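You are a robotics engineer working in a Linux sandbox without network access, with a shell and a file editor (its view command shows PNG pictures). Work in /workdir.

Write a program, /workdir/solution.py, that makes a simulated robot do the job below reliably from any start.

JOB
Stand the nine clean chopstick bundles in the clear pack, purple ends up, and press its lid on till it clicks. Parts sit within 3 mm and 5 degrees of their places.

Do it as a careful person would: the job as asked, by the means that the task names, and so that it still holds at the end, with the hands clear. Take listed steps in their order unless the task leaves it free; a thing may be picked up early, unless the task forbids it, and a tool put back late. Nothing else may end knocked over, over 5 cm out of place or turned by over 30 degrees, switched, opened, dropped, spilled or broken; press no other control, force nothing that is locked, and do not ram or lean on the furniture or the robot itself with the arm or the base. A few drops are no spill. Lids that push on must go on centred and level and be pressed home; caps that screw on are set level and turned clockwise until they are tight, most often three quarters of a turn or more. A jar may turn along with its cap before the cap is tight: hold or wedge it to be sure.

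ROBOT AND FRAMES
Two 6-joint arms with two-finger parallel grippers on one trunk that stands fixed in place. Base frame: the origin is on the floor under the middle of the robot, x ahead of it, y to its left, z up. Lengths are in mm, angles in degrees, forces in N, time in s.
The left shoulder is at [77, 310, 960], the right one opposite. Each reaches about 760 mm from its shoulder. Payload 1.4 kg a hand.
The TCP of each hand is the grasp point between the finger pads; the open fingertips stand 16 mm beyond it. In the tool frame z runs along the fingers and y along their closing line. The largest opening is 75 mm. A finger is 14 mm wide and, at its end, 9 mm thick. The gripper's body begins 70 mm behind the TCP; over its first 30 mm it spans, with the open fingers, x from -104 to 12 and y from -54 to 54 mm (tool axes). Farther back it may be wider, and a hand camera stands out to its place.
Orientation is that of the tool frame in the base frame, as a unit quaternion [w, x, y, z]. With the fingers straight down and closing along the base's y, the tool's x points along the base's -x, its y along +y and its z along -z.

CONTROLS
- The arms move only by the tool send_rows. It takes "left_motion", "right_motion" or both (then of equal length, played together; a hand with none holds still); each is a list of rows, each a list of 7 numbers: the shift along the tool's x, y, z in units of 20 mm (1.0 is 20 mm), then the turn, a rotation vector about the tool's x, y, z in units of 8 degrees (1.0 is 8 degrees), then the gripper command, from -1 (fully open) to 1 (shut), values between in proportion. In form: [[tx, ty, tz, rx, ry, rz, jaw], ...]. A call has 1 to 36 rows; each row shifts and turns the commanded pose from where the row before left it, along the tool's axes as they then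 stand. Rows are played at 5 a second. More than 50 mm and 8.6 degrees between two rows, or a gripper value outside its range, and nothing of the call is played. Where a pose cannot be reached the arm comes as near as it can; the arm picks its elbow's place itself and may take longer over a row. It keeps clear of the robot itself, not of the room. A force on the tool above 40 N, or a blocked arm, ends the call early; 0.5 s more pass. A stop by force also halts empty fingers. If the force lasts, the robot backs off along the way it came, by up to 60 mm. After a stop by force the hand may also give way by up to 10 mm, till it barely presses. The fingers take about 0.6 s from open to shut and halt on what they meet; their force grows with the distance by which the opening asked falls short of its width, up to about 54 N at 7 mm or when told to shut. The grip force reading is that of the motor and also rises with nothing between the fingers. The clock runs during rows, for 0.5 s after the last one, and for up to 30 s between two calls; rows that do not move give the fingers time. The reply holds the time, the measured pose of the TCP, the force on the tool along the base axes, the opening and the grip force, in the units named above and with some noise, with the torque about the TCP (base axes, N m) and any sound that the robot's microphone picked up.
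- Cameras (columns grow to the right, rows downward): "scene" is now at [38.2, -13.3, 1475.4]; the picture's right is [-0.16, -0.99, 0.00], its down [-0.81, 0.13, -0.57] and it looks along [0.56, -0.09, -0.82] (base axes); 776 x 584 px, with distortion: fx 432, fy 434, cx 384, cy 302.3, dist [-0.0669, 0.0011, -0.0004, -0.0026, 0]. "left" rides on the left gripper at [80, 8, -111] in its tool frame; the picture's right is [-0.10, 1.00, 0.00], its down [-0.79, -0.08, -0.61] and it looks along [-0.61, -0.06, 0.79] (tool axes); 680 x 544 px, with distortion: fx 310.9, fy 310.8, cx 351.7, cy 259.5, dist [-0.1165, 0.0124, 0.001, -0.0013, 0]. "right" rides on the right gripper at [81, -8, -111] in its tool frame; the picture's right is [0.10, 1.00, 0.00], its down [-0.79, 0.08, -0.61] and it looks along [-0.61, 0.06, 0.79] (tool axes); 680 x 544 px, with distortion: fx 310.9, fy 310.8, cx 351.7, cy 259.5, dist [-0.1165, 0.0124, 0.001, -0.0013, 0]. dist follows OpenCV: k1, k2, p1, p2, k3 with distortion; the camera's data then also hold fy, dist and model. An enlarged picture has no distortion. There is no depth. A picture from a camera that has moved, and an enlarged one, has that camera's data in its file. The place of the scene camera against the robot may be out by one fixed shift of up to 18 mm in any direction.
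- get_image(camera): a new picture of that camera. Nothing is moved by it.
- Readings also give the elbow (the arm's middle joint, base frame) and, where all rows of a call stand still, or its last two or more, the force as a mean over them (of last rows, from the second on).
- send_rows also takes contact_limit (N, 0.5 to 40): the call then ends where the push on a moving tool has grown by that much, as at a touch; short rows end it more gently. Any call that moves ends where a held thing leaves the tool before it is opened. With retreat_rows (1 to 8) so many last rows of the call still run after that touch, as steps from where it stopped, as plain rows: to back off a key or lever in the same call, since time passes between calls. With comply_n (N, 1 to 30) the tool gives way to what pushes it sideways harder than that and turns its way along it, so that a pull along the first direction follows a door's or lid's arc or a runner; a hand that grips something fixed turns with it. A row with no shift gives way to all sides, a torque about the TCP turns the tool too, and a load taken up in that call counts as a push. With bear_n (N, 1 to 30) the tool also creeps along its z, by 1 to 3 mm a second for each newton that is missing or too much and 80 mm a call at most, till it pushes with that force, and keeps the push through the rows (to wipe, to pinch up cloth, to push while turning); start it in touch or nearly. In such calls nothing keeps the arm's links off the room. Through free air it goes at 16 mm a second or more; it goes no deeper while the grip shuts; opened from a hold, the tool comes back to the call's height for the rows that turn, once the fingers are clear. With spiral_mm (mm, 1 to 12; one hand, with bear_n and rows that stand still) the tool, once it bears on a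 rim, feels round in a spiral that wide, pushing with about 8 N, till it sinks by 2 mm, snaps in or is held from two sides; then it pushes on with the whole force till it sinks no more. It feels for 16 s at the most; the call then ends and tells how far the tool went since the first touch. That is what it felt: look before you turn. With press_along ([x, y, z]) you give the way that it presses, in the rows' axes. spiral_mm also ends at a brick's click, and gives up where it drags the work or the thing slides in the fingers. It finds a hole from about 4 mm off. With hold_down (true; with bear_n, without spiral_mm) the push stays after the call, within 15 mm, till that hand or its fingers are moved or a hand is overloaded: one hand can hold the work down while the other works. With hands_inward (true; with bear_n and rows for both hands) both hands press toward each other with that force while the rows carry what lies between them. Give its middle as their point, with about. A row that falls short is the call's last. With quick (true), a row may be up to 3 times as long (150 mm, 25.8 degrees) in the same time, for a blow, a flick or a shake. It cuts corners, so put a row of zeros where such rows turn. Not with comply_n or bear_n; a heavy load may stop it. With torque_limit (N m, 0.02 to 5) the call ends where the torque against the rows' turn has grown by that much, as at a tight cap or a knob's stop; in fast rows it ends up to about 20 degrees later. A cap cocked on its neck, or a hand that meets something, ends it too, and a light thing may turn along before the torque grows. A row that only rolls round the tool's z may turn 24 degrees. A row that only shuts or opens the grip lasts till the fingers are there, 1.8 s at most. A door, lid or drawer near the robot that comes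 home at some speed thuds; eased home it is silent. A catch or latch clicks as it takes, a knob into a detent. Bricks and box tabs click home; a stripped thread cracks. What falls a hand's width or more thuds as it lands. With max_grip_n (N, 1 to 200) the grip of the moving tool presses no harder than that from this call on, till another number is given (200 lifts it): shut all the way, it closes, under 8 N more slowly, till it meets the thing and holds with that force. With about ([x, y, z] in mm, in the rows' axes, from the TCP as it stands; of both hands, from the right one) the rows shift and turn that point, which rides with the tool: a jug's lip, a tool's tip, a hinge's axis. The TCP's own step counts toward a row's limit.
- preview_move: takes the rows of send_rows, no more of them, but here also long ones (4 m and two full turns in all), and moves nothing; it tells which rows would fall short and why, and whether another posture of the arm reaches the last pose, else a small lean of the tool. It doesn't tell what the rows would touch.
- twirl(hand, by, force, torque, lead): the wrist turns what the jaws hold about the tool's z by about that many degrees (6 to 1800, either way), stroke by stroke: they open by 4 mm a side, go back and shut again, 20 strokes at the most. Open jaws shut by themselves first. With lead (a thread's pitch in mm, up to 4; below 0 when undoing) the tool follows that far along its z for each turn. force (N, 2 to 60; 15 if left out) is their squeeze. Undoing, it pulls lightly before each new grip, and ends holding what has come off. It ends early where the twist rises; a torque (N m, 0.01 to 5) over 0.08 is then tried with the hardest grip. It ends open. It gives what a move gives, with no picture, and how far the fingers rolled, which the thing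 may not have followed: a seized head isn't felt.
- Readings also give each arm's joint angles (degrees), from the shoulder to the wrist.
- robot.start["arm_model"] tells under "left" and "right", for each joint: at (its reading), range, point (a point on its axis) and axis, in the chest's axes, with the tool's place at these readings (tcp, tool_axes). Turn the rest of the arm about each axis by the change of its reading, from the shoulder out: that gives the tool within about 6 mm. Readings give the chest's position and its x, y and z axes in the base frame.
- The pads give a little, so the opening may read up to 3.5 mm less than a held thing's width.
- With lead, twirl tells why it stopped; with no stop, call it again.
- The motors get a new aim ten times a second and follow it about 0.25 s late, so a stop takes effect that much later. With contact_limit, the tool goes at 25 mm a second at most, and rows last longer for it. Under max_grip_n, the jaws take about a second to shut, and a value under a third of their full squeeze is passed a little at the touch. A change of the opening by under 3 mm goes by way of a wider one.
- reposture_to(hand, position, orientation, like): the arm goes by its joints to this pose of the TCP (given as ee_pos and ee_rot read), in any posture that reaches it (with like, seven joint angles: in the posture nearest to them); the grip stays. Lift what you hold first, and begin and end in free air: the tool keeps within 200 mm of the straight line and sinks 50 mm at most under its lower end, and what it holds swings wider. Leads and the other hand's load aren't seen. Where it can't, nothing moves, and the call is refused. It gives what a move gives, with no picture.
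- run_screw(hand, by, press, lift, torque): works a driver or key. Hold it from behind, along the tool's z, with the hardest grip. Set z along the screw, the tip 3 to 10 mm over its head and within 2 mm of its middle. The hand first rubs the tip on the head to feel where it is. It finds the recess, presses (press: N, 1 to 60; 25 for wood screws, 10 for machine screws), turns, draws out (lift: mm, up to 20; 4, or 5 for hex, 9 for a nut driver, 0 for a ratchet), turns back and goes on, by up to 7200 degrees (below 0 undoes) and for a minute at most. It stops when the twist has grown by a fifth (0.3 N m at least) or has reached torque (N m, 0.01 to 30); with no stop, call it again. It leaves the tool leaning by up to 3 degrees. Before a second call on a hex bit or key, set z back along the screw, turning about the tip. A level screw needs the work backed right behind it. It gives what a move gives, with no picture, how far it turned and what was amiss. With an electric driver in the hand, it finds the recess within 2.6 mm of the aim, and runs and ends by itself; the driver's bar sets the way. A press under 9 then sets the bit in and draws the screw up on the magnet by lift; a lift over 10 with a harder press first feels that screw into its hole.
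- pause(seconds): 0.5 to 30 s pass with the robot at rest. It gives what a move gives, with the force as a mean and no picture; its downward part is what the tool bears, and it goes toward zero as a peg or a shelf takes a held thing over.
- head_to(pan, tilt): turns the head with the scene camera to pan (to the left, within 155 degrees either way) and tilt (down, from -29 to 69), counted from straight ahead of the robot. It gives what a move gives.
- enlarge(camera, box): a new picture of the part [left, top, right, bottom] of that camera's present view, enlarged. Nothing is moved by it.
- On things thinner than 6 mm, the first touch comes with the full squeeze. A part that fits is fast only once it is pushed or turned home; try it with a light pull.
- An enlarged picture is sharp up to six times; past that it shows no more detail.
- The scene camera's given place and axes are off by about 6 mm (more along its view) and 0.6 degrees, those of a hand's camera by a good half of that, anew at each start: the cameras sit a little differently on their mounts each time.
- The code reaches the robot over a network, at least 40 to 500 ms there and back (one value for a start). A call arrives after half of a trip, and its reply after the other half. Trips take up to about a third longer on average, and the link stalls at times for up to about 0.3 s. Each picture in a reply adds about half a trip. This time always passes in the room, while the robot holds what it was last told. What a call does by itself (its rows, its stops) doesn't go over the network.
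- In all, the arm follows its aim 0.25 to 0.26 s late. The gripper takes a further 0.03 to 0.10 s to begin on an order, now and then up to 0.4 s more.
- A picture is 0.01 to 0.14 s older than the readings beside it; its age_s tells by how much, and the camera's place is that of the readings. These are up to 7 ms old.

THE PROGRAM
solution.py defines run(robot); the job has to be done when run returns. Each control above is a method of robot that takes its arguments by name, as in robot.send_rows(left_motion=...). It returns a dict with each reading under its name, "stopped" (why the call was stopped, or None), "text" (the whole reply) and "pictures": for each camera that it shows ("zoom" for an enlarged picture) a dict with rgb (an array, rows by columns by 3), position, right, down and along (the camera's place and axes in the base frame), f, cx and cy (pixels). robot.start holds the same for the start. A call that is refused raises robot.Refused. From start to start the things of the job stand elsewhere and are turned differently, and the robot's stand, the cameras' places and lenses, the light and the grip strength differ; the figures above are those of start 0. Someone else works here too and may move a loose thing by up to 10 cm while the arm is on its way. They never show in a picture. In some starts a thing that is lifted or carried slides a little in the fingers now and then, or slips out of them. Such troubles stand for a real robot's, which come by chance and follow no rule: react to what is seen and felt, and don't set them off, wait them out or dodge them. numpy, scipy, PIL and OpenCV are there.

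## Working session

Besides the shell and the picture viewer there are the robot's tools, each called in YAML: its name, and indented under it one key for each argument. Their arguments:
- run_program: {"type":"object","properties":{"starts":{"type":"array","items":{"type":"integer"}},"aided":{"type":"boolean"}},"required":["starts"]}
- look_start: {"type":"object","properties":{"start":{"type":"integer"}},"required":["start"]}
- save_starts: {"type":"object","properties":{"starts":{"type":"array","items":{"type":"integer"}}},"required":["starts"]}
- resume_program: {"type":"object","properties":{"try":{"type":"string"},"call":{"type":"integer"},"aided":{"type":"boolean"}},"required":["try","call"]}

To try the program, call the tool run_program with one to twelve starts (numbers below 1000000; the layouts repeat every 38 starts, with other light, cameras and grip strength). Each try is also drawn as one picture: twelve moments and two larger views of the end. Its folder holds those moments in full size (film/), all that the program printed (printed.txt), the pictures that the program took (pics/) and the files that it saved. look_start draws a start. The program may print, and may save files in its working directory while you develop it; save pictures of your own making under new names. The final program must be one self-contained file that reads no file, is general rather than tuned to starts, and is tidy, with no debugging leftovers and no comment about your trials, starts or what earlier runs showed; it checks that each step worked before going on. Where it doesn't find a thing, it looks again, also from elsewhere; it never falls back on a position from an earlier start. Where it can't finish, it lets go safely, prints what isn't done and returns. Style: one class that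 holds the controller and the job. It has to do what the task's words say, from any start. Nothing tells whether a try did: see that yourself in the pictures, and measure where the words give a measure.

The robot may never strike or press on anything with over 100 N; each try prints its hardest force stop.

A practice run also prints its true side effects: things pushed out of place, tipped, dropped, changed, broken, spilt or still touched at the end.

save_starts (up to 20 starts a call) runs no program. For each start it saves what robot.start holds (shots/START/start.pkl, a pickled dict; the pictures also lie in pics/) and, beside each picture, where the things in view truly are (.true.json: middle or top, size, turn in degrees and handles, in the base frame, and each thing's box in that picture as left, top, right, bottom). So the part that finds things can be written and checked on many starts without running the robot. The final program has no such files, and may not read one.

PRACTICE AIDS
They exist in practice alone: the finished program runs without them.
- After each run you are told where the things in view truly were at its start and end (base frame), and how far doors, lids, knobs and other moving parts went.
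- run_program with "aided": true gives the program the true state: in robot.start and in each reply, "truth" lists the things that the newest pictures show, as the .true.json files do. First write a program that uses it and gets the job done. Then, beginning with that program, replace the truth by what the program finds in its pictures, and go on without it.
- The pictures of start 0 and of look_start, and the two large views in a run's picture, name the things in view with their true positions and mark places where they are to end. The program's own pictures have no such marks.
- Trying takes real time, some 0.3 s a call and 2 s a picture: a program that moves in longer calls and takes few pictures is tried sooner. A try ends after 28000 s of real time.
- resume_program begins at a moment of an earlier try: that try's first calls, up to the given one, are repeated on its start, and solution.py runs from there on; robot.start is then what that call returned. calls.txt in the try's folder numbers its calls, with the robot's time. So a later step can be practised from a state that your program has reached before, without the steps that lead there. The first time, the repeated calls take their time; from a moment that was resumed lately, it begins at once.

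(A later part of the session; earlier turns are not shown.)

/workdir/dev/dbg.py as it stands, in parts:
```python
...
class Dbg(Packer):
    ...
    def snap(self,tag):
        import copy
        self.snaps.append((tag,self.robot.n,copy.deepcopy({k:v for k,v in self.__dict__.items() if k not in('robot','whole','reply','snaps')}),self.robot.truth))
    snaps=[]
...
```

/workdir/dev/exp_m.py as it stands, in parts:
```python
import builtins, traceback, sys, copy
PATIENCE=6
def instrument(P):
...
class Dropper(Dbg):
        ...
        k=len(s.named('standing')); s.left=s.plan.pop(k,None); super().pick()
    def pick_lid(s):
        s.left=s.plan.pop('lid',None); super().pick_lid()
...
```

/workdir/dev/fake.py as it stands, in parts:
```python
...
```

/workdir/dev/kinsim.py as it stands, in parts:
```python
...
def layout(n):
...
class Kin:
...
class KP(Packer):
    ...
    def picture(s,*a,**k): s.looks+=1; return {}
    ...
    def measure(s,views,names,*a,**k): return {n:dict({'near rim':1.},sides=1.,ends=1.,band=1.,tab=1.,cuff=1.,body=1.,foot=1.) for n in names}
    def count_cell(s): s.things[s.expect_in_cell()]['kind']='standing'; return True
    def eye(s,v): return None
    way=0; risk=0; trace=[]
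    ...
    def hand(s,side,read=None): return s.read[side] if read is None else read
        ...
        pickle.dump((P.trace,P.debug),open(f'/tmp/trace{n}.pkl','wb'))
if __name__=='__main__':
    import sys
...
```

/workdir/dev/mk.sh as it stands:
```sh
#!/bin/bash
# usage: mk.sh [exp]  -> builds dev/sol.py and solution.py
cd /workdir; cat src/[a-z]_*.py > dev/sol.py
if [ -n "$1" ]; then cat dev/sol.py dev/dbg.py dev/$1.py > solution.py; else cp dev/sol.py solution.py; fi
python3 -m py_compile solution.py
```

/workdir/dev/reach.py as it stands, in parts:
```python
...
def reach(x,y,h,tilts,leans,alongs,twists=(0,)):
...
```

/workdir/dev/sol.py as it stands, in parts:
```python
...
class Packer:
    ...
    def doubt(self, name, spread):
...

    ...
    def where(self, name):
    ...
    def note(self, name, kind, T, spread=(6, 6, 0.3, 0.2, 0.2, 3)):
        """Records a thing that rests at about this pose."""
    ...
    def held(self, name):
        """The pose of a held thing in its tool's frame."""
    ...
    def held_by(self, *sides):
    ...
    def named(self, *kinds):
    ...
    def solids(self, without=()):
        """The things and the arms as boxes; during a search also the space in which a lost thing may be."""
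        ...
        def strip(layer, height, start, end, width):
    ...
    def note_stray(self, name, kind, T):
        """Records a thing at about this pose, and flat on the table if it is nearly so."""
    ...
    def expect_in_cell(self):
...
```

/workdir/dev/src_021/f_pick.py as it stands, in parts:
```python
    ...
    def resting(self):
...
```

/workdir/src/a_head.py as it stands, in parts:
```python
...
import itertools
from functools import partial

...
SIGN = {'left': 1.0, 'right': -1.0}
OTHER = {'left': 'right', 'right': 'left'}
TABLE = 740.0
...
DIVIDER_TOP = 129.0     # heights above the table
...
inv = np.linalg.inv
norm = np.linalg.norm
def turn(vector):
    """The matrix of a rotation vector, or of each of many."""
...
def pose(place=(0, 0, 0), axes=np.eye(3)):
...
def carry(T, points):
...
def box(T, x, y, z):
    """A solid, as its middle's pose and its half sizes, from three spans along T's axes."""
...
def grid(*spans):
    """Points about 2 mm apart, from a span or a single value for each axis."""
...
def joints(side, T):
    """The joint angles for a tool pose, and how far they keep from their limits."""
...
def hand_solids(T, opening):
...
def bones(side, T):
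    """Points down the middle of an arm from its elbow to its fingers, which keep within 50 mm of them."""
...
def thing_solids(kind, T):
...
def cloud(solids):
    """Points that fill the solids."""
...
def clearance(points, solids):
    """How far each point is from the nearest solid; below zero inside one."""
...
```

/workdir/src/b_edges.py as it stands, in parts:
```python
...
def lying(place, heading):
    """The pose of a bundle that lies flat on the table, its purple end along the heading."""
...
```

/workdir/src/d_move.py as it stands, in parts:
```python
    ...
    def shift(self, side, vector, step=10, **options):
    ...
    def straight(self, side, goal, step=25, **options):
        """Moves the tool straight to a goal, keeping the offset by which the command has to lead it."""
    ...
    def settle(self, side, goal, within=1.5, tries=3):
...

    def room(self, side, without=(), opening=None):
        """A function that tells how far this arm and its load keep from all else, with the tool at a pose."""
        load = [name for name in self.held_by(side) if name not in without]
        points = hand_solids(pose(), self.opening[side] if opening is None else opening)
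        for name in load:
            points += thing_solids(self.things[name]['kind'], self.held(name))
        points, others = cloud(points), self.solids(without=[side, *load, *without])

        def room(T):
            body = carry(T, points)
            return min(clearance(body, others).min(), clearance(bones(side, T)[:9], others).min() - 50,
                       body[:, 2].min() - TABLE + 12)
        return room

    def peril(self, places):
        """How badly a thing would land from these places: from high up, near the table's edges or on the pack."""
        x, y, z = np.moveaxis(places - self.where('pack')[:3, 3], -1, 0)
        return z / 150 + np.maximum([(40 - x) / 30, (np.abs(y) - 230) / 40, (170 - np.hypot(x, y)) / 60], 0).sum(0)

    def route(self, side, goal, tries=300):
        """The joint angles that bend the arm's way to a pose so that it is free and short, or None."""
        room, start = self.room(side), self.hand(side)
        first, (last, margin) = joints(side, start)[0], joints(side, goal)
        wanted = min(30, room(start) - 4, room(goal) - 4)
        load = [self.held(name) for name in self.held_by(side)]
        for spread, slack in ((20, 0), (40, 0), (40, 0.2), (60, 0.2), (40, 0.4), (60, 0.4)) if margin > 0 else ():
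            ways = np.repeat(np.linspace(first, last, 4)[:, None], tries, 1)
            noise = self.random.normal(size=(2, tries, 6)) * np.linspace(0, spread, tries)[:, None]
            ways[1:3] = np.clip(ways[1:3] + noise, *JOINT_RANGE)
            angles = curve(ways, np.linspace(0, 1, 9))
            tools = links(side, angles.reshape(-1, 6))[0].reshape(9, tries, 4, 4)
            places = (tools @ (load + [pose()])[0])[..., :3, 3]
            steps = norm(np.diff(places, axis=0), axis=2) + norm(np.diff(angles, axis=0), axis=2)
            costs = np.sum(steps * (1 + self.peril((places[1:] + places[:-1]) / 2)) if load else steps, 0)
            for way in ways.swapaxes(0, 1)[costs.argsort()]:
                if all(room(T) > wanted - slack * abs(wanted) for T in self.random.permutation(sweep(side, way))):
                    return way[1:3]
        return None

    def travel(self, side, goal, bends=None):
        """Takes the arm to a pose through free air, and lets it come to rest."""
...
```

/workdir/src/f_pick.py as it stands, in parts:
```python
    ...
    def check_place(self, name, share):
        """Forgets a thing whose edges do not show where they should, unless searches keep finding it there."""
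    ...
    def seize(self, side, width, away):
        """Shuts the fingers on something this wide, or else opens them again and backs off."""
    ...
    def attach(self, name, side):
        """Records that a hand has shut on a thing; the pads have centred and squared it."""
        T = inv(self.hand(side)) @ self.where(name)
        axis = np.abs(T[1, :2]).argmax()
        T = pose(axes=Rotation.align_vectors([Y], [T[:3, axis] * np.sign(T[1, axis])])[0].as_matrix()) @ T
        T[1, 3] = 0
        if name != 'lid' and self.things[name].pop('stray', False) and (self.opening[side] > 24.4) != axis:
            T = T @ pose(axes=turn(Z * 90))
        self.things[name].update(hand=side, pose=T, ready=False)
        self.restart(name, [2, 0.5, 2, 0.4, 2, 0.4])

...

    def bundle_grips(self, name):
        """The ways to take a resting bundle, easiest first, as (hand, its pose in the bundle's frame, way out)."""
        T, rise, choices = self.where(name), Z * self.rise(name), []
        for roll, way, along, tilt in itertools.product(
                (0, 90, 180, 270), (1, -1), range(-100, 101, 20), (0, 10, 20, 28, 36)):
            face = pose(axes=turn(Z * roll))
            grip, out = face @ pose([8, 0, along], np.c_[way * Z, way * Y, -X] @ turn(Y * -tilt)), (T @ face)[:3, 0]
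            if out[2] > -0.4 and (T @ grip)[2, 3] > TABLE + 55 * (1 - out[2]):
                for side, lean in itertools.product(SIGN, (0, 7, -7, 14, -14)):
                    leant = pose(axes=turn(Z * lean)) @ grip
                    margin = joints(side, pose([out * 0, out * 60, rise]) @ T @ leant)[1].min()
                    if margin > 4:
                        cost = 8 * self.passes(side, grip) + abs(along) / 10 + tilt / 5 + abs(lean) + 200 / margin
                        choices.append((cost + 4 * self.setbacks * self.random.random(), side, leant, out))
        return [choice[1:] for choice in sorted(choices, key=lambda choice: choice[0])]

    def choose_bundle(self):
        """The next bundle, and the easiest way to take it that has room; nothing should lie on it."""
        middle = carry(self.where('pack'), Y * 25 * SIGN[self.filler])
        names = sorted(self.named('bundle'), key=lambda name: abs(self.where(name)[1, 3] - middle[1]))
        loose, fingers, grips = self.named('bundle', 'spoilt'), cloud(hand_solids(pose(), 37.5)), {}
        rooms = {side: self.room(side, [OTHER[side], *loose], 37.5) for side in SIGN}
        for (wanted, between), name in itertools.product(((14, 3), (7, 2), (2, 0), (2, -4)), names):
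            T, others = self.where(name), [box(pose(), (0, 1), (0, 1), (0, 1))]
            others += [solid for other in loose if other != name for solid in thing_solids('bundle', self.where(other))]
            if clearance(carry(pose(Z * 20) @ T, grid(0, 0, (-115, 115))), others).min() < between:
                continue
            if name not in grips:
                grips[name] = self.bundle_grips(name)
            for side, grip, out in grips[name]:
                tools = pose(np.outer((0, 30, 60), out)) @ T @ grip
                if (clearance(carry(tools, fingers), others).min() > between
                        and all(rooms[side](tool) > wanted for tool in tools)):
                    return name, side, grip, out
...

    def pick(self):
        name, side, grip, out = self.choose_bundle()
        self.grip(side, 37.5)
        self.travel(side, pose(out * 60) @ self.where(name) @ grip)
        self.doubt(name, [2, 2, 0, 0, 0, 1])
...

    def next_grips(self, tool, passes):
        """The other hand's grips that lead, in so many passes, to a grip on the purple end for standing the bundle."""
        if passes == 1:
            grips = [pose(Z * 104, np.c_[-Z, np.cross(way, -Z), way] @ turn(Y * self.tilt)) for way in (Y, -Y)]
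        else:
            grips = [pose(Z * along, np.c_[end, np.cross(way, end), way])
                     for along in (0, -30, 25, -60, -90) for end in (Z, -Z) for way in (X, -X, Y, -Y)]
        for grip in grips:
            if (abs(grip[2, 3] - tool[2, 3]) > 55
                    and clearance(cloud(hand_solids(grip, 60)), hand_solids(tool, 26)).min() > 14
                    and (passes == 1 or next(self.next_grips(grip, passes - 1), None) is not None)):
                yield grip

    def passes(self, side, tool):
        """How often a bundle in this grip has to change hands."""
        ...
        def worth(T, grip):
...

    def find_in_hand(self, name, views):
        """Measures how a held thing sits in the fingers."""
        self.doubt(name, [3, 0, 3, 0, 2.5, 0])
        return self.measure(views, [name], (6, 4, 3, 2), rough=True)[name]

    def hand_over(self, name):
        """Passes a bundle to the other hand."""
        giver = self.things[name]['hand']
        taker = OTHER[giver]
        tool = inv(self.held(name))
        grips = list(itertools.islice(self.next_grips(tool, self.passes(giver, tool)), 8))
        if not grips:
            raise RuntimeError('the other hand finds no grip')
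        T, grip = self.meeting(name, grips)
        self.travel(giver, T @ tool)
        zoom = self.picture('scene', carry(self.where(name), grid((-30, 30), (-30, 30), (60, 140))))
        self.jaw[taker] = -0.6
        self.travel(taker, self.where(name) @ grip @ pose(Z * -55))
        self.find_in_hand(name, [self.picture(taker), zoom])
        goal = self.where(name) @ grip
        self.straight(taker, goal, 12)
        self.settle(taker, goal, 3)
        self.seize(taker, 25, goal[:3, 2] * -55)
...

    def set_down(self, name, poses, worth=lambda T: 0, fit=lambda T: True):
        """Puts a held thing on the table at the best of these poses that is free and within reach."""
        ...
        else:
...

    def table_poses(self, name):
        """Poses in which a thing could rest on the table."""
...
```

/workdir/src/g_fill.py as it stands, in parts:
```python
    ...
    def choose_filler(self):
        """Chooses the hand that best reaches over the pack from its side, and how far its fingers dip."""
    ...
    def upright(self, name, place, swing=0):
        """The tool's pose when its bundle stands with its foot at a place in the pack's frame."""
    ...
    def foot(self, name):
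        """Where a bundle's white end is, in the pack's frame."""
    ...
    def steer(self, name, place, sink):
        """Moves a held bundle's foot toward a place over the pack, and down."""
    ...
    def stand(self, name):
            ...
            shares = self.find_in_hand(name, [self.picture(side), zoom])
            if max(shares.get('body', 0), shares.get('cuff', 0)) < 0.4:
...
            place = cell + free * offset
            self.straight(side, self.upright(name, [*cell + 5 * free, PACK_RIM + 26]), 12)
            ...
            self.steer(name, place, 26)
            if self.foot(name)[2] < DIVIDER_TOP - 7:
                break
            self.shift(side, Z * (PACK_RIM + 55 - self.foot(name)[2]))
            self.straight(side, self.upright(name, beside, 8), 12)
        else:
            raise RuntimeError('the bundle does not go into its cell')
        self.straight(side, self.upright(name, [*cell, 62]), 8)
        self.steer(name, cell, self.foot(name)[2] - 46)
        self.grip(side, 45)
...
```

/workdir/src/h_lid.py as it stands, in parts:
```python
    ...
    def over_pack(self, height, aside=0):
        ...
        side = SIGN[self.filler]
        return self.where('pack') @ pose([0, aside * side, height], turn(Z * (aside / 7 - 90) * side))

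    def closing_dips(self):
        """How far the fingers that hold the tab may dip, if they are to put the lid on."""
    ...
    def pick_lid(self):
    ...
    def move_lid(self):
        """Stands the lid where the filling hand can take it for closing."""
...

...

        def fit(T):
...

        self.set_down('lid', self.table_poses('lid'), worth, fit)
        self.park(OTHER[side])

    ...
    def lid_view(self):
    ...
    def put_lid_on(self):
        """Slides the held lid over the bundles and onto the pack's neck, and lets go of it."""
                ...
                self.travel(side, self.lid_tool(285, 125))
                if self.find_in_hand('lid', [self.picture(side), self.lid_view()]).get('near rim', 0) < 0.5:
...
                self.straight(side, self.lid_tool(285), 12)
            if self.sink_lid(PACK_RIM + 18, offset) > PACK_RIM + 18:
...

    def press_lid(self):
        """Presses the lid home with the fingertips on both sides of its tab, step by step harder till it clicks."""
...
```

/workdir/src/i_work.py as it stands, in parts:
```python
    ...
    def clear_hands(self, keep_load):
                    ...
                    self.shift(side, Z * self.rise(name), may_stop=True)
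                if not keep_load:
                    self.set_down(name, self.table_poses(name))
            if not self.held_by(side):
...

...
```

```bash
cd /workdir; cat runs/02[1367]*/notes.txt | grep "measure \['\(left\|right\)', 'scene'\] bundle" | python3 -c "
import sys,re,collections
c=collections.Counter()
for l in sys.stdin:
    d={k:int(v) for k,v in re.findall(r' (ba|bo|cu|fo|to)(\d)',l)}
    c[(max(d.values(),default=-1))]+=1
    if d and (max(d.get('cu',0),d.get('to',0),d.get('fo',0))<4): print(l.strip()[:110])
print(sorted(c.items()))"; cat runs/02[1367]*/notes.txt | grep "'scene'\] lid" | cut -c1-100 | grep -v "'left', 'left'"
```

```text
189 measure ['right', 'scene'] bundle 0 ba7 moved [ 1.  -0.1  0.1  0.   1.2 -0. ]
276 measure ['right', 'scene'] bundle 1 ba4 cu3 moved [-0.4 -0.1  0.6  0.   0.1  0. ]
285 measure ['left', 'scene'] bundle 1 ba4 cu3 moved [ 0.6  0.1  1.6 -0.1  0.3 -0. ]
378 measure ['right', 'scene'] bundle 4 ba6 cu0 moved [ 0.4 -0.   0.6  0.   0.5 -0. ]
179 measure ['right', 'scene'] bundle 3 ba8 moved [ 0.1  0.2 -0.6 -0.1  1.  -0. ]
418 measure ['right', 'scene'] bundle 5 ba7 moved [ 0.4 -0.2  1.1  0.1  1.7  0. ]
31 measure ['right', 'scene'] bundle 1 ba3 cu1 moved [ 1.1  0.4 -0.3 -0.  -0.1 -0. ]
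183 measure ['right', 'scene'] bundle 1 ba8 cu2 moved [ 0.6 -0.3 -0.8  0.1  0.7 -0. ]
81 measure ['left', 'scene'] bundle 4 ba0 bo0 cu0 fo0 moved [-0.  -0.9  0.  -0.   0.  -0. ]
103 measure ['left', 'scene'] bundle 3 ba7 bo9 cu2 fo0 to0 moved [ 0.7  0.9  5.5 -0.7 -0.1  0.1]
122 measure ['right', 'scene'] bundle 0 ba6 moved [ 1.2  0.1  0.1 -0.   0.9 -0. ]
135 measure ['right', 'scene'] bundle 1 ba8 cu2 moved [ 0.5 -0.4 -1.9  0.1 -0.8 -0. ]
430 measure ['right', 'scene'] bundle 2 ba7 moved [-0.1 -0.1 -0.3 -0.4 -0.1  0. ]
76 measure ['right', 'scene'] bundle 4 ba9 cu1 moved [ 0.4  0.1  1.3  0.  -0.7  0. ]
142 measure ['right', 'scene'] bundle 1 ba4 moved [ 0.6 -0.  -0.1  0.  -0.3  0. ]
31 measure ['right', 'scene'] bundle 0 ba9 moved [-0.9 -0.4 -1.2  0.1 -1.1  0. ]
199 measure ['left', 'scene'] bundle 6 ba5 cu2 moved [ 1.8 -0.4 -0.5  0.1  1.  -0. ]
398 measure ['left', 'scene'] bundle 9 ba6 cu3 moved [ 0.2 -0.  -1.6  0.   0.5 -0. ]
123 measure ['right', 'scene'] bundle 3 ba7 cu2 moved [ 2.  -0.1  0.2  0.1 -0.8  0. ]
214 measure ['left', 'scene'] bundle 5 ba9 moved [-0.3  0.5 -0.6 -0.2 -1.2 -0. ]
484 measure ['left', 'scene'] bundle 6 ba0 cu0 moved [-0.  0.  0.  0.  0. -0.]
495 measure ['left', 'scene'] bundle 6 ba0 cu0 moved [-0.  0.  0. -0. -0.  0.]
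506 measure ['left', 'scene'] bundle 6 ba0 cu0 moved [ 0.2  0.   0.  -0.   0.3 -0. ]
559 measure ['left', 'scene'] bundle 1 ba6 cu2 moved [-1.5  0.1  1.2 -0.  -0.5 -0. ]
648 measure ['right', 'scene'] bundle 9 ba8 cu1 moved [ 1.3 -0.2 -2.7  0.1  0.7 -0. ]
207 measure ['right', 'scene'] bundle 1 ba8 moved [-1.1 -0.2 -0.1  0.1 -1.4  0. ]
261 measure ['left', 'scene'] bundle 4 ba5 cu1 moved [-0.5  0.3 -2.  -0.1 -0.8 -0. ]
477 measure ['right', 'scene'] bundle 5 ba9 cu3 moved [ 0.  -0.1  1.5  0.   0.4 -0. ]
41 measure ['right', 'scene'] bundle 3 ba9 moved [-1.2 -0.6 -1.8  0.2 -1.5  0.1]
208 measure ['left', 'scene'] bundle 1 ba8 bo8 cu3 fo1 moved [ 0.2  2.4 -1.9 -0.3 -0.1 -0. ]
214 measure ['left', 'scene'] bundle 1 ba2 moved [-0.4  0.   1.3 -0.   0.5 -0. ]
[(0, 4), (2, 1), (3, 1), (4, 3), (5, 4), (6, 12), (7, 20), (8, 57), (9, 223)]
9 measure ['scene'] lid fa9 ta6 moved [-1.2  0.2 -0.  -0.  -0.  -4.1]
124 measure ['scene'] lid fa9 ta6 moved [-1.   0.5 -0.   0.   0.   2.2]
133 measure ['scene'] lid fa9 ta6 moved [-1.   0.4 -0.   0.  -0.   2.2]
423 measure ['scene'] lid fa9 ta6 moved [-0.7  2.4 -0.   0.1  0.  -3.8]
432 measure ['scene'] lid fa9 ta6 moved [-0.6  2.4 -0.   0.1 -0.  -3.8]
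441 measure ['scene'] lid fa9 ta6 moved [-0.5  2.4 -0.   0.1 -0.  -3.8]
450 measure ['scene'] lid fa9 ta6 moved [-0.4  2.4 -0.   0.1 -0.  -3.7]
459 measure ['scene'] lid fa9 ta6 moved [-0.4  2.4 -0.   0.  -0.  -3.8]
9 measure ['scene'] lid co9 fa9 ne9 ta7 moved [ 2.   0.2  0.  -0.2  0.  -1.1]
521 measure ['left', 'scene'] lid ne9 ta7 moved [-1.4 -0.5 -0.4 -0.2 -0.4  0. ]
542 measure ['scene'] lid ne9 ta6 moved [ 1.3 -0.6  0.3 -0.1 -0.1  0. ]
550 measure ['scene'] lid ne9 ta6 moved [ 0.9 -0.4 -0.1 -0.1  0.   0.1]
556 measure ['scene'] lid ne9 ta7 moved [-0.1 -0.4 -0.2 -0.2  0.   0.1]
570 measure ['scene'] lid ne9 ta7 moved [-0.2 -0.  -0.1 -0.  -0.1  0.1]
582 measure ['scene'] lid ne9 ta7 moved [ 0.2 -0.3  0.5 -0.1 -0.   0.1]
588 measure ['scene'] lid ne7 ta6 moved [-1.7  1.1 -1.6  0.3 -0.  -0.1]
603 measure ['scene'] lid ne9 ta6 moved [ 0.9  0.1  0.6  0.1 -0.  -0. ]
614 measure ['scene'] lid ne9 ta6 moved [ 1.2 -0.5  0.8 -0.2 -0.1  0.1]
624 measure ['scene'] lid ne9 ta6 moved [-1.1  0.9 -0.9  0.2 -0.  -0.1]
630 measure ['scene'] lid ne5 ta7 moved [ 0.7 -0.6  0.4 -0.2  0.   0. ]
659 measure ['scene'] lid ne9 ta6 moved [ 4.4  2.7 -0.5  0.8 -1.5 -0.2]
673 measure ['scene'] lid ne9 ta6 moved [ 4.3  1.3 -0.4  0.4 -1.6 -0.3]
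687 measure ['scene'] lid ne5 ta6 moved [ 2.3  0.9 -0.4  0.3 -0.9 -0.1]
701 measure ['scene'] lid co0 ne5 ta4 moved [ 2.8  0.5 -0.1  0.1 -1.1 -0.1]
716 measure ['scene'] lid co2 ne3 ta5 moved [ 3.8  0.4  0.1  0.1 -1.5 -0. ]
733 measure ['scene'] lid co3 ne3 ta3 moved [ 3.  -0.2  0.  -0.1 -1.1 -0.3]
749 measure ['scene'] lid co2 ne4 ta4 moved [ 1.8 -0.7  0.7 -0.2 -0.6 -0.4]
9 measure ['scene'] lid fa9 ne5 ta7 moved [-0.3  0.3  0.  -0.1 -0.1  1.4]
426 measure ['scene'] lid fa9 ne5 ta7 moved [-2.9  3.6 -0.  -0.2 -0.1 -4.8]
436 measure ['scene'] lid fa9 ne5 ta7 moved [-2.9  3.7 -0.  -0.2 -0.1 -4.7]
446 measure ['scene'] lid fa9 ne5 ta7 moved [-3.   3.8 -0.  -0.2 -0.1 -4.6]
456 measure ['scene'] lid fa9 ne8 ta7 moved [-3.   3.9 -0.  -0.1 -0.1 -4.6]
466 measure ['scene'] lid fa9 ne8 ta7 moved [-2.9  2.1  0.  -0.1 -0.1 -4.7]
476 measure ['scene'] lid fa9 ne9 ta7 moved [-2.9  2.1  0.  -0.1 -0.1 -4.6]
486 measure ['scene'] lid fa9 ne6 ta7 moved [-2.9  2.1 -0.  -0.1 -0.1 -4.6]
496 measure ['scene'] lid fa9 ne9 ta7 moved [-2.9  2.2  0.  -0.1 -0.1 -4.7]
9 measure ['scene'] lid fa9 ta8 moved [-2.5  0.1  0.  -0.1  0.   1.5]
432 measure ['left', 'scene'] lid ne9 ta4 moved [-6.6 -0.4  0.4 -0.1  0.5 -0. ]
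452 measure ['scene'] lid ne9 ta5 moved [ 0.4  0.3  0.1  0.1 -0.2  0.1]
469 measure ['scene'] lid ne9 ta7 moved [ 0.   0.  -0.4 -0.   0.  -0.1]
9 measure ['scene'] lid fa9 ne7 ta7 moved [-1.6 -0.5 -0.  -0.  -0.1  1.2]
9 measure ['scene'] lid fa9 ta6 moved [-1.5 -0.3  0.  -0.   0.  -2. ]
424 measure ['left', 'scene'] lid co0 ne0 ta0 moved [ 0.7  0.  -0.8 -0.  -0.1 -0. ]
428 measure ['left', 'scene'] lid co0 ne0 ta0 moved [ 0.5 -0.  -0.  -0.  -0.1 -0. ]
431 measure ['left', 'scene'] lid co0 ne0 ta0 moved [ 1.8  0.  -2.2 -0.  -0.7 -0. ]
434 measure ['left', 'scene'] lid co0 ne0 ta0 moved [ 0.1 -0.   0.2 -0.  -0.1 -0. ]
437 measure ['left', 'scene'] lid co0 ne0 ta0 moved [-0.9  0.   1.7  0.   0.3  0. ]
440 measure ['left', 'scene'] lid co0 ne0 ta0 moved [ 2.8  0.1 -0.6  0.  -0.9  0. ]
443 measure ['left', 'scene'] lid co0 ne0 ta0 moved [-0.8  0.   0.2  0.   0.3  0. ]
9 measure ['scene'] lid fa9 ne9 ta6 moved [-1.5  1.7  0.1 -0.2  0.1 -0.8]
195 measure ['scene'] lid fa8 ne9 ta6 moved [-2.   2.3 -0.  -0.2  0.  -7.1]
412 measure ['scene'] lid fa9 ne9 ta6 moved [-2.2  2.3 -0.  -0.2  0.  -1.2]
418 measure ['scene'] lid fa8 ne9 ta6 moved [-0.6  1.2 -0.  -0.2  0.  -1.2]
424 measure ['scene'] lid fa9 ne9 ta6 moved [-0.6  1.2 -0.  -0.2  0.  -1.2]
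430 measure ['scene'] lid fa8 ne9 ta6 moved [-0.6  1.2 -0.  -0.1  0.  -1.2]
436 measure ['scene'] lid fa9 ne9 ta6 moved [-0.5  1.2 -0.  -0.1  0.  -1.1]
442 measure ['scene'] lid fa9 ne9 ta6 moved [-0.5  1.2 -0.  -0.1  0.  -1.1]
448 measure ['scene'] lid fa8 ne9 ta6 moved [-3.   0.8 -0.  -0.1  0.  -1.1]
9 measure ['scene'] lid fa9 ta7 moved [-3.2 -1.6 -0.   0.   0.  -0.2]
85 measure ['scene'] lid fa9 ta7 moved [-3.4 -1.7 -0.   0.   0.  -0.1]
179 measure ['scene'] lid fa8 ta9 moved [-2.1 -3.7 -0.  -0.  -0.   5.1]
321 measure ['scene'] lid fa8 ta9 moved [-0.1 -1.9 -0.  -0.  -0.   5. ]
472 measure ['scene'] lid fa9 ta9 moved [-0.1 -2.1 -0.  -0.  -0.1  5.3]
478 measure ['scene'] lid fa8 ta9 moved [-0.3 -2.  -0.  -0.  -0.   5.2]
484 measure ['scene'] lid fa9 ta9 moved [-0.3 -2.  -0.  -0.  -0.   5.2]
490 measure ['scene'] lid fa8 ta9 moved [-0.2 -2.  -0.  -0.  -0.   5.1]
496 measure ['scene'] lid fa9 ta9 moved [-0.2 -2.1 -0.  -0.  -0.   5.3]
9 measure ['scene'] lid fa9 ne4 ta6 moved [ 1.   0.5  0.   0.   0.  -0.9]
9 measure ['scene'] lid fa9 ta6 moved [-0.2  1.8 -0.  -0.  -0.1  1.6]
9 measure ['scene'] lid fa9 ta7 moved [ 1.5 -0.2 -0.   0.1 -0.   4.2]
9 measure ['scene'] lid fa7 ne9 ta9 moved [-1.8 -0.4  0.  -0.1 -0.1 -1.8]
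9 measure ['scene'] lid fa9 ne0 ta7 moved [-0.1 -0.4  0.   0.  -0.1  1.9]
9 measure ['scene'] lid co9 fa9 ne9 ta7 moved [ 1.7  1.6  0.  -0.2  0.   4.2]
9 measure ['scene'] lid fa9 ta6 moved [ 0.9  2.2 -0.   0.  -0.  -4.8]
9 measure ['scene'] lid fa9 ta9 moved [-1.9 -0.5 -0.   0.  -0.  -0.9]
436 measure ['left', 'scene'] lid ne9 ta7 moved [ 1.3  0.7  0.8  0.2  0.1 -0. ]
458 measure ['scene'] lid ne9 ta9 moved [ 0.6  2.1 -1.9  0.5 -0.1 -0.1]
493 measure ['scene'] lid ne9 ta9 moved [-0.2 -0.  -1.6 -0.  -0.3 -0.3]
423 measure ['right', 'scene'] lid ne9 ta6 moved [ 2.8  1.  -0.6  0.2  0.4  0.1]
442 measure ['scene'] lid ne9 ta9 moved [-0.5  0.5 -0.2  0.1 -0.1  0.1]
483 measure ['scene'] lid ne9 ta9 moved [-0.2  0.  -1.7 -0.  -0.   0.7]
697 measure ['left', 'scene'] lid co9 ne9 ta6 moved [-4.   0.7  0.3  0.2 -0.6 -0.1]
```

```bash
cd /workdir; python3 - <<'E'
def sub(f,a,b,n=1):
    s=open('src/'+f).read(); assert a in s,(f,a); open('src/'+f,'w').write(s.replace(a,b) if n==0 else s.replace(a,b,n))
def between(f,a,b,new):
    s=open('src/'+f).read(); i=s.index(a); j=s.index(b,i) if b else len(s); open('src/'+f,'w').write(s[:i]+new+s[j:])
between('d_move.py','    def room(self','    def route(self','''    def room(self, side, without=(), opening=None):
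        """A function that tells how far this arm and its load keep from all else, with the tool at a pose."""
        load = [name for name in self.held_by(side) if name not in without]
        parts = hand_solids(pose(), self.opening[side] if opening is None else opening)
        for name in load:
            parts += thing_solids(self.things[name]['kind'], self.held(name))
        points, others = cloud(parts), self.solids(without=[side, *load, *without])
        floor = TABLE - 12 * (np.arange(len(points)) >= len(cloud(parts[:3])))

        def room(T):
            body = carry(T, points)
            return min(clearance(body, others).min(), clearance(bones(side, T)[:9], others).min() - 50,
                       np.min(body[:, 2] - floor))
        return room

    def peril(self, places):
        """How badly a thing would land from these places: from high up, by an edge, on the pack or out of reach."""
        x, y, z = np.moveaxis(places - self.where('pack')[:3, 3], -1, 0)
        risks = [(40 - x) / 30, (np.abs(y) - 230) / 40, (170 - np.hypot(x, y)) / 60, (places[..., 0] - 590) / 40]
        return z / 120 + np.maximum(risks, 0).sum(0)

''')
between('f_pick.py','    def bundle_grips(self','    def next_grips(self','''    def bundle_grips(self, name):
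        """The ways to take a resting bundle, easiest first: hand, its pose in the bundle's frame, way out, opening."""
        T, rise, choices = self.where(name), Z * self.rise(name), []
        leans, twists = np.reshape(np.meshgrid((0, 7, -7, 14, -14, 22, -22), (0, 25, -25, 45, -45)), (2, -1))
        askew = pose(axes=turn(np.outer(twists, X)) @ turn(np.outer(leans, Z)))
        for roll, way, along, tilt in itertools.product(
                (0, 90, 180, 270), (1, -1), range(-100, 101, 20), (0, 10, 20, 28, 36, 44)):
            face, grip = pose(Z * along, turn(Z * roll)), pose(X * 8, np.c_[way * Z, way * Y, -X] @ turn(Y * -tilt))
            out, grips = (T @ face)[:3, 0], face @ askew @ grip
            for side in SIGN if out[2] > -0.4 and (T @ face @ grip)[2, 3] > TABLE + 55 * (1 - out[2]) else ():
                margins = np.min([joints(side, pose(shift) @ T @ grips)[1] for shift in (out * 0, out * 60, rise)], 0)
                if margins.max() > 4:
                    costs = 8 * self.passes(side, face @ grip) + abs(along) / 10 + tilt / 5 + abs(leans) + abs(twists)
                    costs += 200 / np.maximum(margins, 1) + 4 * self.setbacks * self.random.random(len(grips))
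                    choices += [(costs[i], side, grips[i], out, 37.5 + 0.6 * abs(twists[i]))
                                for i in np.flatnonzero(margins > 4)]
        return [choice[1:] for choice in sorted(choices, key=lambda choice: choice[0])]

    def choose_bundle(self):
        """The next bundle, and the easiest way to take it that has room; nothing should lie on it."""
        middle = carry(self.where('pack'), Y * 25 * SIGN[self.filler])
        names = sorted(self.named('bundle'), key=lambda name: abs(self.where(name)[1, 3] - middle[1]))
        loose, grips = self.named('bundle', 'spoilt'), lru_cache(None)(self.bundle_grips)
        fingers = lru_cache(None)(lambda opening: cloud(hand_solids(pose(), opening)))
        room = lru_cache(None)(lambda side, opening: self.room(side, [OTHER[side], *loose], opening))
        for (wanted, between, widest), name in itertools.product(
                ((14, 3, 38), (7, 2, 38), (7, 2, 75), (2, 0, 75), (2, -4, 75)), names):
            T, others = self.where(name), [box(pose(), (0, 1), (0, 1), (0, 1))]
            others += [solid for other in loose if other != name for solid in thing_solids('bundle', self.where(other))]
            if clearance(carry(pose(Z * 20) @ T, grid(0, 0, (-115, 115))), others).min() < between:
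                continue
            for side, grip, out, opening in grips(name):
                tools = pose(np.outer((0, 30, 60), out)) @ T @ grip
                if opening <= widest and all(clearance(carry(tool, fingers(opening)), others).min() > between
                                             and room(side, opening)(tool) > wanted for tool in tools):
                    return name, side, grip, out, opening
        raise RuntimeError('no hand reaches a bundle' if names else 'no clean bundle is found')

    def pick(self):
        name, side, grip, out, opening = self.choose_bundle()
        self.grip(side, opening)
        self.travel(side, pose(out * 60) @ self.where(name) @ grip)
        self.doubt(name, [2, 2, 0, 0, 0, 1])
        shares = self.measure([self.picture(side)], self.resting(), (8, 5, 3, 2))[name]
        self.check_place(name, min(shares.get('sides', 1), shares.get('ends', 1), max(shares.values(), default=1)))
        goal, rise = self.where(name) @ grip, self.rise(name)
        self.straight(side, pose(out * 30) @ goal, 10)
        self.settle(side, pose(out * 26) @ goal)
        self.straight(side, goal, 8)
        self.settle(side, goal, 3, 1)
        self.seize(side, 25, out * 60)
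        self.attach(name, side)
        self.shift(side, Z * (rise + 15), 20)

''')
sub('a_head.py','from functools import partial','from functools import lru_cache, partial')
between('f_pick.py','    def find_in_hand(self','    def hand_over(self','''    def find_in_hand(self, name, views):
        """Measures how a held thing sits in the fingers, and searches farther if it seems to have slid."""
        state, cover, results = self.state, self.cover, []
        for spread in (3, 14):
            self.state, self.cover = state.copy(), cover.copy()
            self.doubt(name, [spread, 0, spread, 0, 0.8 * spread, 0])
            shares = self.measure(views, [name], (6, 4, 3, 2), rough=True)[name]
            results.append((np.mean(list(shares.values()) or 1) - spread / 60, self.state, self.cover, shares))
            if results[-1][0] > 0.5:
                break
        value, self.state, self.cover, shares = max(results, key=lambda result: result[0])
        return shares

    def check_grip(self, name, share):
        """Has a held thing put down if its edges do not show where they should."""
        if share < 0.3:
            self.things[name]['askew'] = True
            raise RuntimeError('the %s is not seen in the hand' % self.things[name]['kind'])

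''')
sub('f_pick.py',"""        self.find_in_hand(name, [self.picture(taker), zoom])
        goal = self.where(name) @ grip
""","""        self.check_grip(name, max(self.find_in_hand(name, [self.picture(taker), zoom]).values(), default=1))
        goal = self.where(name) @ grip
        if clearance(cloud(hand_solids(goal, 60)), hand_solids(self.hand(giver), 26)).min() < 4:
            raise RuntimeError('the bundle has slid in the fingers')
""")
sub('f_pick.py',"grid((-30, 30), (-30, 30), (60, 140))","grid((-40, 40), (-40, 40), (40, 160))[::7]")
sub('f_pick.py',"update(hand=side, pose=T, ready=False)","update(hand=side, pose=T, ready=False, askew=False)")
between('f_pick.py','    def set_down(self',None,'''    def set_down(self, name, worth=lambda T: 0, fit=lambda T: True):
        """Puts a held thing down at the best place that is free and within reach; if need be on other bundles."""
        side, here = self.things[name]['hand'], self.where(name)
        places = [carry(self.where('pack'), [x, y, 0]) for x in range(-20, 220, 32) for y in range(-270, 271, 30)]
        if name == 'lid':
            poses = [pose(place, turn(Z * heading)) for place in places for heading in range(0, 360, 15)]
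        else:
            poses = [pose(Z * up) @ lying(place, heading) @ pose(axes=turn(Z * roll)) for place in places
                     for heading in range(0, 360, 30) for roll in (0, 90, 180, 270) for up in (0, 38)]
        poses, grip, room = np.array(poses), inv(self.held(name)), self.room(side, [OTHER[side]])
        margins = np.min([joints(side, pose(Z * up) @ poses @ grip)[1] for up in (0, 50)], 0)
        values = np.minimum(margins, 20) - norm(poses[:, :2, 3] - here[:2, 3], axis=1) / 25
        values -= poses[:, 2, 3] + np.maximum(poses[:, 0, 3] - 540, 0) / 8
        choices = [(value + worth(T), T) for value, T in zip(values[margins > 5], poses[margins > 5])]
        for value, T in sorted(choices, key=lambda choice: -choice[0]):
            if all(room(pose(Z * up) @ T @ grip) > 10 + up / 4 for up in (2, 50)) and fit(T):
                bends = self.route(side, pose(Z * 45) @ T @ grip, 60)
                if bends is not None:
                    break
        else:
            raise RuntimeError('there is no room to put the %s down' % self.things[name]['kind'])
        self.travel(side, pose(Z * 45) @ T @ grip, bends)
        self.straight(side, pose(Z * 12) @ T @ grip, 8)
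        self.straight(side, pose(Z * -3) @ T @ grip, 4)
        self.grip(side, self.opening[side] + 18)
        self.note_stray(name, self.things[name]['kind'], T)
        self.shift(side, Z * 70)
''')
sub('h_lid.py',"self.set_down('lid', self.table_poses('lid'), worth, fit)","self.set_down('lid', worth, fit)")
sub('i_work.py',"""                if not keep_load:
                    self.set_down(name, self.table_poses(name))""","""                if not keep_load or self.things[name]['askew']:
                    self.set_down(name)""")
sub('g_fill.py',"""            if max(shares.get('body', 0), shares.get('cuff', 0)) < 0.4:
                raise RuntimeError('the bundle is not seen in the hand')
""","""            self.check_grip(name, max(shares.get('body', 0), shares.get('cuff', 0)))
""")
sub('g_fill.py',"""            if self.foot(name)[2] < DIVIDER_TOP - 7:
                break
""","""            if self.foot(name)[2] < DIVIDER_TOP - 7:
                self.straight(side, self.upright(name, [*cell, 62]), 8)
                if self.foot(name)[2] < 85:
                    break
""")
sub('g_fill.py',"""        self.straight(side, self.upright(name, [*cell, 62]), 8)
        self.steer(name, cell, self""","""        self.steer(name, cell, self""")
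sub('h_lid.py',"""                if self.find_in_hand('lid', [self.picture(side), self.lid_view()]).get('near rim', 0) < 0.5:
                    raise RuntimeError('the lid is not seen in the hand')
""","""                shares = self.find_in_hand('lid', [self.picture(side), self.lid_view()])
                self.check_grip('lid', shares.get('near rim', 0) - 0.15)
""")
sub('h_lid.py',"pose([0, aside * side, height], turn(Z * (aside / 7 - 90) * side))","pose([0.6 * aside, aside * side, height], turn(Z * (aside / 5 - 90) * side))")
E
dev/mk.sh; cd dev; cat > kinlid.py <<'E'
from kinsim import *
def one(n):
    R=Kin(n); P=KP(R); P.load(n); P.choose_filler(); s=SIGN[P.filler]; t=time.time(); o=[n,layout(n)[0],P.filler[0],P.closing_dips(),'yaw',layout(n)[2][1]]
    for b in P.named('bundle'): del P.things[b]
    for i,c in enumerate(itertools.product((31,0,-31),repeat=2)): P.note('cell %d'%i,'standing',P.where('pack')@pose([*c,132]))
    P.look_at_lid=lambda:0; g0=P.lid_grip
    def lg():
        r=g0(); o.append('%s dip%d op%d'%(r[0][0],np.degrees(np.arcsin(-r[1][2,2])),r[3])); R.thing=56 if r[3]==75 else 4; return r
    P.lid_grip=lg
    try:
        for k in range(3):
            P.pick_lid()
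            if P.things['lid']['ready']: break
            P.move_lid(); o.append((P.where('lid')[:2,3]-P.where('pack')[:2,3]).round())
        P.put_lid_on(); o.append('on')
        try: P.press_lid()
        except RuntimeError as e: o.append(str(e)[-8:])
    except RuntimeError as e: o+=['TROUBLE',e]
    print(*o,'low %d way %.2f risk %.1f'%(R.low,P.way/1e3,P.risk/1e3),'%.0fs'%(time.time()-t),flush=True)
if __name__=='__main__':
    import sys
    from multiprocessing import Pool
    Pool(2).map(one,list(map(int,sys.argv[1:])) or range(38),1)
E
sed -i 's/def eye(s,v): return None/def eye(s,v): return None\n    def lid_view(s): return {}/' kinsim.py; export OMP_NUM_THREADS=1 OPENBLAS_NUM_THREADS=1; time python3 kinlid.py | sort -n
```

```text
0 (435, -50) l [2, 8, 15] yaw -27.0 l dip15 op66 on not home low 3 way 0.65 risk 2.1 1s
1 (385.0, -150) l [2, 8, 15] yaw 98.0 l dip1 op36 on not home low 2 way 0.68 risk 2.1 1s
2 (435, 0) l [2, 8, 15] yaw 86.0 l dip7 op36 on not home low 0 way 0.66 risk 2.1 1s
3 (485, 0) l [2, 8] yaw -98.0 l dip1 op56 on not home low -3 way 0.65 risk 2.4 2s
4 (435, 50) r [2, 8, 15] yaw 16.0 r dip7 op66 on not home low 2 way 0.69 risk 2.3 1s
5 (435.0, -100) l [2, 8, 15] yaw 83.0 l dip1 op66 on not home low 3 way 0.70 risk 2.3 1s
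6 (385, 50) r [2, 8, 15, 25] yaw -58.0 r dip7 op66 on not home low 4 way 0.69 risk 2.1 1s
7 (485, 50) r [2, 8] yaw 178.0 r dip7 op75 [  44. -270.] r dip7 op36 on not home low 4 way 1.06 risk 2.6 2s
8 (335.0, -100) l [2, 8, 15, 25] yaw -101.0 l dip15 op36 on not home low 1 way 0.67 risk 2.1 1s
9 (485, 50) r [2, 8] yaw 4.0 r dip1 op66 on not home low 4 way 0.69 risk 2.5 1s
10 (435, -50) l [2, 8, 15] yaw 26.0 l dip15 op75 [108. 150.] l dip15 op46 on not home low 3 way 0.87 risk 2.1 2s
11 (435, -50) l [2, 8, 15] yaw 164.0 l dip15 op66 on not home low 2 way 0.66 risk 2.2 1s
12 (385.0, -150) l [2, 8, 15] yaw -98.0 l dip1 op56 on not home low 3 way 0.70 risk 2.1 1s
13 (485, -100) l [2, 8] yaw -89.0 l dip1 op56 on not home low 4 way 0.64 risk 2.4 1s
14 (435.0, -150) l [2, 8] yaw -66.0 l dip1 op36 on not home low 3 way 0.68 risk 2.2 1s
15 (435, -100) l [2, 8, 15] yaw 19.0 l dip7 op75 [108. 150.] l dip15 op46 on not home low 4 way 0.90 risk 2.2 3s
16 (335, -50) l [2, 8, 15, 25, 35] yaw -89.0 l dip15 op36 on not home low 4 way 0.65 risk 2.1 1s
17 (485, 0) l [2, 8] yaw 133.0 l dip7 op36 on not home low -3 way 0.65 risk 2.5 1s
18 (435, -100) l [2, 8, 15] yaw 163.0 l dip15 op66 on not home low 4 way 0.65 risk 2.1 1s
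19 (385.0, -50) l [2, 8, 15, 25] yaw 118.0 l dip15 op36 on not home low 3 way 0.65 risk 2.1 1s
20 (435.0, -100) l [2, 8, 15] yaw 90.0 r dip1 op56 [108. 150.] l dip15 op36 on not home low 3 way 1.24 risk 3.4 4s
21 (485, -100) l [2, 8] yaw -33.0 l dip1 op46 on not home low 4 way 0.65 risk 2.5 1s
22 (435, -50) l [2, 8, 15] yaw -151.0 r dip15 op46 [108. 150.] l dip15 op36 on not home low 3 way 0.93 risk 2.4 6s
23 (385.0, 50) r [2, 8, 15, 25] yaw -1.0 r dip15 op75 [140. -90.] r dip24 op46 on not home low 3 way 0.86 risk 2.1 3s
24 (435, -100) l [2, 8, 15] yaw -56.0 l dip7 op36 on not home low 4 way 0.66 risk 2.3 1s
25 (435.0, -150) l [2, 8] yaw -106.0 r dip15 op36 [108. 120.] l dip7 op36 on not home low 4 way 1.22 risk 2.6 5s
26 (485, -100) l [2, 8] yaw -152.0 r dip15 op56 [ 44. 150.] l dip7 op36 on not home low 4 way 1.32 risk 3.7 6s
27 (335.0, -50) l [2, 8, 15, 25, 35] yaw -87.0 l dip15 op36 on not home low 2 way 0.65 risk 2.1 1s
28 (385.0, -150) l [2, 8, 15] yaw -168.0 l dip15 op75 [140.  90.] l dip15 op56 on not home low 4 way 0.80 risk 2.1 3s
29 (485, -100) l [2, 8] yaw -104.0 r dip1 op36 [ 44. 150.] l dip7 op36 on not home low 4 way 1.47 risk 4.4 4s
30 (435, -100) l [2, 8, 15] yaw -178.0 r dip7 op75 [ 76. 150.] l dip15 op36 on not home low 4 way 1.12 risk 2.8 6s
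31 (435.0, 0) l [2, 8, 15] yaw 125.0 l dip15 op36 on not home low 1 way 0.67 risk 2.2 1s
32 (485, 50) r [2, 8] yaw -97.0 r dip1 op46 on not home low 4 way 0.66 risk 2.4 2s
33 (485, -150) l [2] yaw -110.0 r dip15 op36 [ 44. 180.] l dip1 op36 on not home low 3 way 1.28 risk 3.4 5s
34 (385.0, -100) l [2, 8, 15, 25] yaw 96.0 l dip15 op36 on not home low 3 way 0.66 risk 2.1 1s
35 (385.0, 0) l [2, 8, 15, 25] yaw -100.0 l dip7 op46 on not home low 2 way 0.70 risk 2.1 1s
36 (435.0, -100) l [2, 8, 15] yaw 15.0 r dip35 op46 [108. 150.] l dip15 op36 on not home low 3 way 0.98 risk 2.6 4s
37 (385.0, 50) r [2, 8, 15, 25] yaw 14.0 r dip15 op56 on not home low 2 way 0.68 risk 2.2 1s
real	0m45.325s
user	1m26.175s
sys	0m0.406s
```

```bash
cd /workdir/dev; export OMP_NUM_THREADS=1 OPENBLAS_NUM_THREADS=1; sed -i "s/P.put_lid_on(); o.append('on')/P.put_lid_on(); o.append('on'); low=R.low/; s/%(R.low,P.way/%(low,P.way/; s/    P.look_at_lid=lambda:0;/    low=0; P.look_at_lid=lambda:0;/" kinlid.py; python3 kinlid.py 3 17 33 14 2 8 | sort -n; time python3 kinsim.py 0 4 7 16 33 21 3 14
```

```text
2 (435, 0) l [2, 8, 15] yaw 86.0 l dip7 op36 on not home low 4 way 0.66 risk 2.1 1s
3 (485, 0) l [2, 8] yaw -98.0 l dip1 op56 on not home low 4 way 0.65 risk 2.4 1s
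8 (335.0, -100) l [2, 8, 15, 25] yaw -101.0 l dip15 op36 on not home low 1 way 0.67 risk 2.1 1s
14 (435.0, -150) l [2, 8] yaw -66.0 l dip1 op36 on not home low 3 way 0.68 risk 2.2 1s
17 (485, 0) l [2, 8] yaw 133.0 l dip7 op36 on not home low 4 way 0.65 risk 2.5 1s
33 (485, -150) l [2] yaw -110.0 r dip15 op36 [ 44. 180.] l dip1 op36 on not home low 3 way 1.28 risk 3.4 4s
4 (435, 50) right 8 looks 9 l0+ l0+ l0+ r0++ r0++ l0+ l0+ r0++ l0+ low 5 rows 2310 308 42s way 8.6 risk 29.5 []
0 (435, -50) left 8 looks 9 r40+ r0+ l0++ l0++ r0+ l-99++ l0++ r0+ r0+ low 5 rows 2428 315 48s way 8.8 risk 30.2 []
7 (485, 50) right 8 looks 9 l-39+ l0+ l0+ r0++ l0+ r0++ l0+ r0++ l0+ low 5 rows 2357 308 38s way 7.8 risk 28.6 []
16 (335, -50) left 8 looks 9 r0+ r0+ l0++ l0++ r0+ l0++ r0+ l0++ r0+ low 5 rows 2551 316 49s way 8.3 risk 28.8 []
33 (485, -150) left 2 looks 9 l0++ r0+ l0++ l0++ r0+ l0++ r0+ l0++ r40+ low 2 rows 2557 321 50s way 9.2 risk 33.8 []
21 (485, -100) left 5 looks 9 r39+ l0++ r0+ l0++ r0+ l0++ r0+ l0++ r0+ low 5 rows 2474 313 48s way 9.3 risk 38.5 []
3 (485, 0) left 8 looks 9 l0++ r0+ l0++ r0+ l0++ l0++ r0+ r0+ l0++ low 5 rows 2517 320 56s way 8.4 risk 31.0 []
14 (435.0, -150) left 5 looks 9 r20+ r0+ l79++ r0+ r0+ l0++ r0+ l0++ r0+ low 3 rows 2343 306 52s way 8.8 risk 30.6 []
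real	3m18.009s
user	6m10.758s
sys	0m7.351s
```

```bash
cd /workdir; python3 - <<'E'
s=open('dev/exp_m.py').read()
s=s.replace("PATIENCE=6","PATIENCE=8").replace("    def pick_lid(s):","""    def choose_bundle(s):
        try: return super().choose_bundle()
        except RuntimeError as e:
            if s.setbacks>=2 and 'lid' in s.plan:
                print('SKIP',e)
                while len(s.named('standing'))<9: s.things[s.expect_in_cell()]['kind']='standing'
                s.setbacks=0; s.recover=lambda:s.__dict__.pop('recover')
            raise
    def pick_lid(s):""")
open('dev/exp_m.py','w').write(s)
s=open('dev/dbg.py').read()
s=s.replace("'reply','snaps')","'reply','snaps','recover')")
open('dev/dbg.py','w').write(s)
E
dev/mk.sh exp_m
```

```text
(no output)
```

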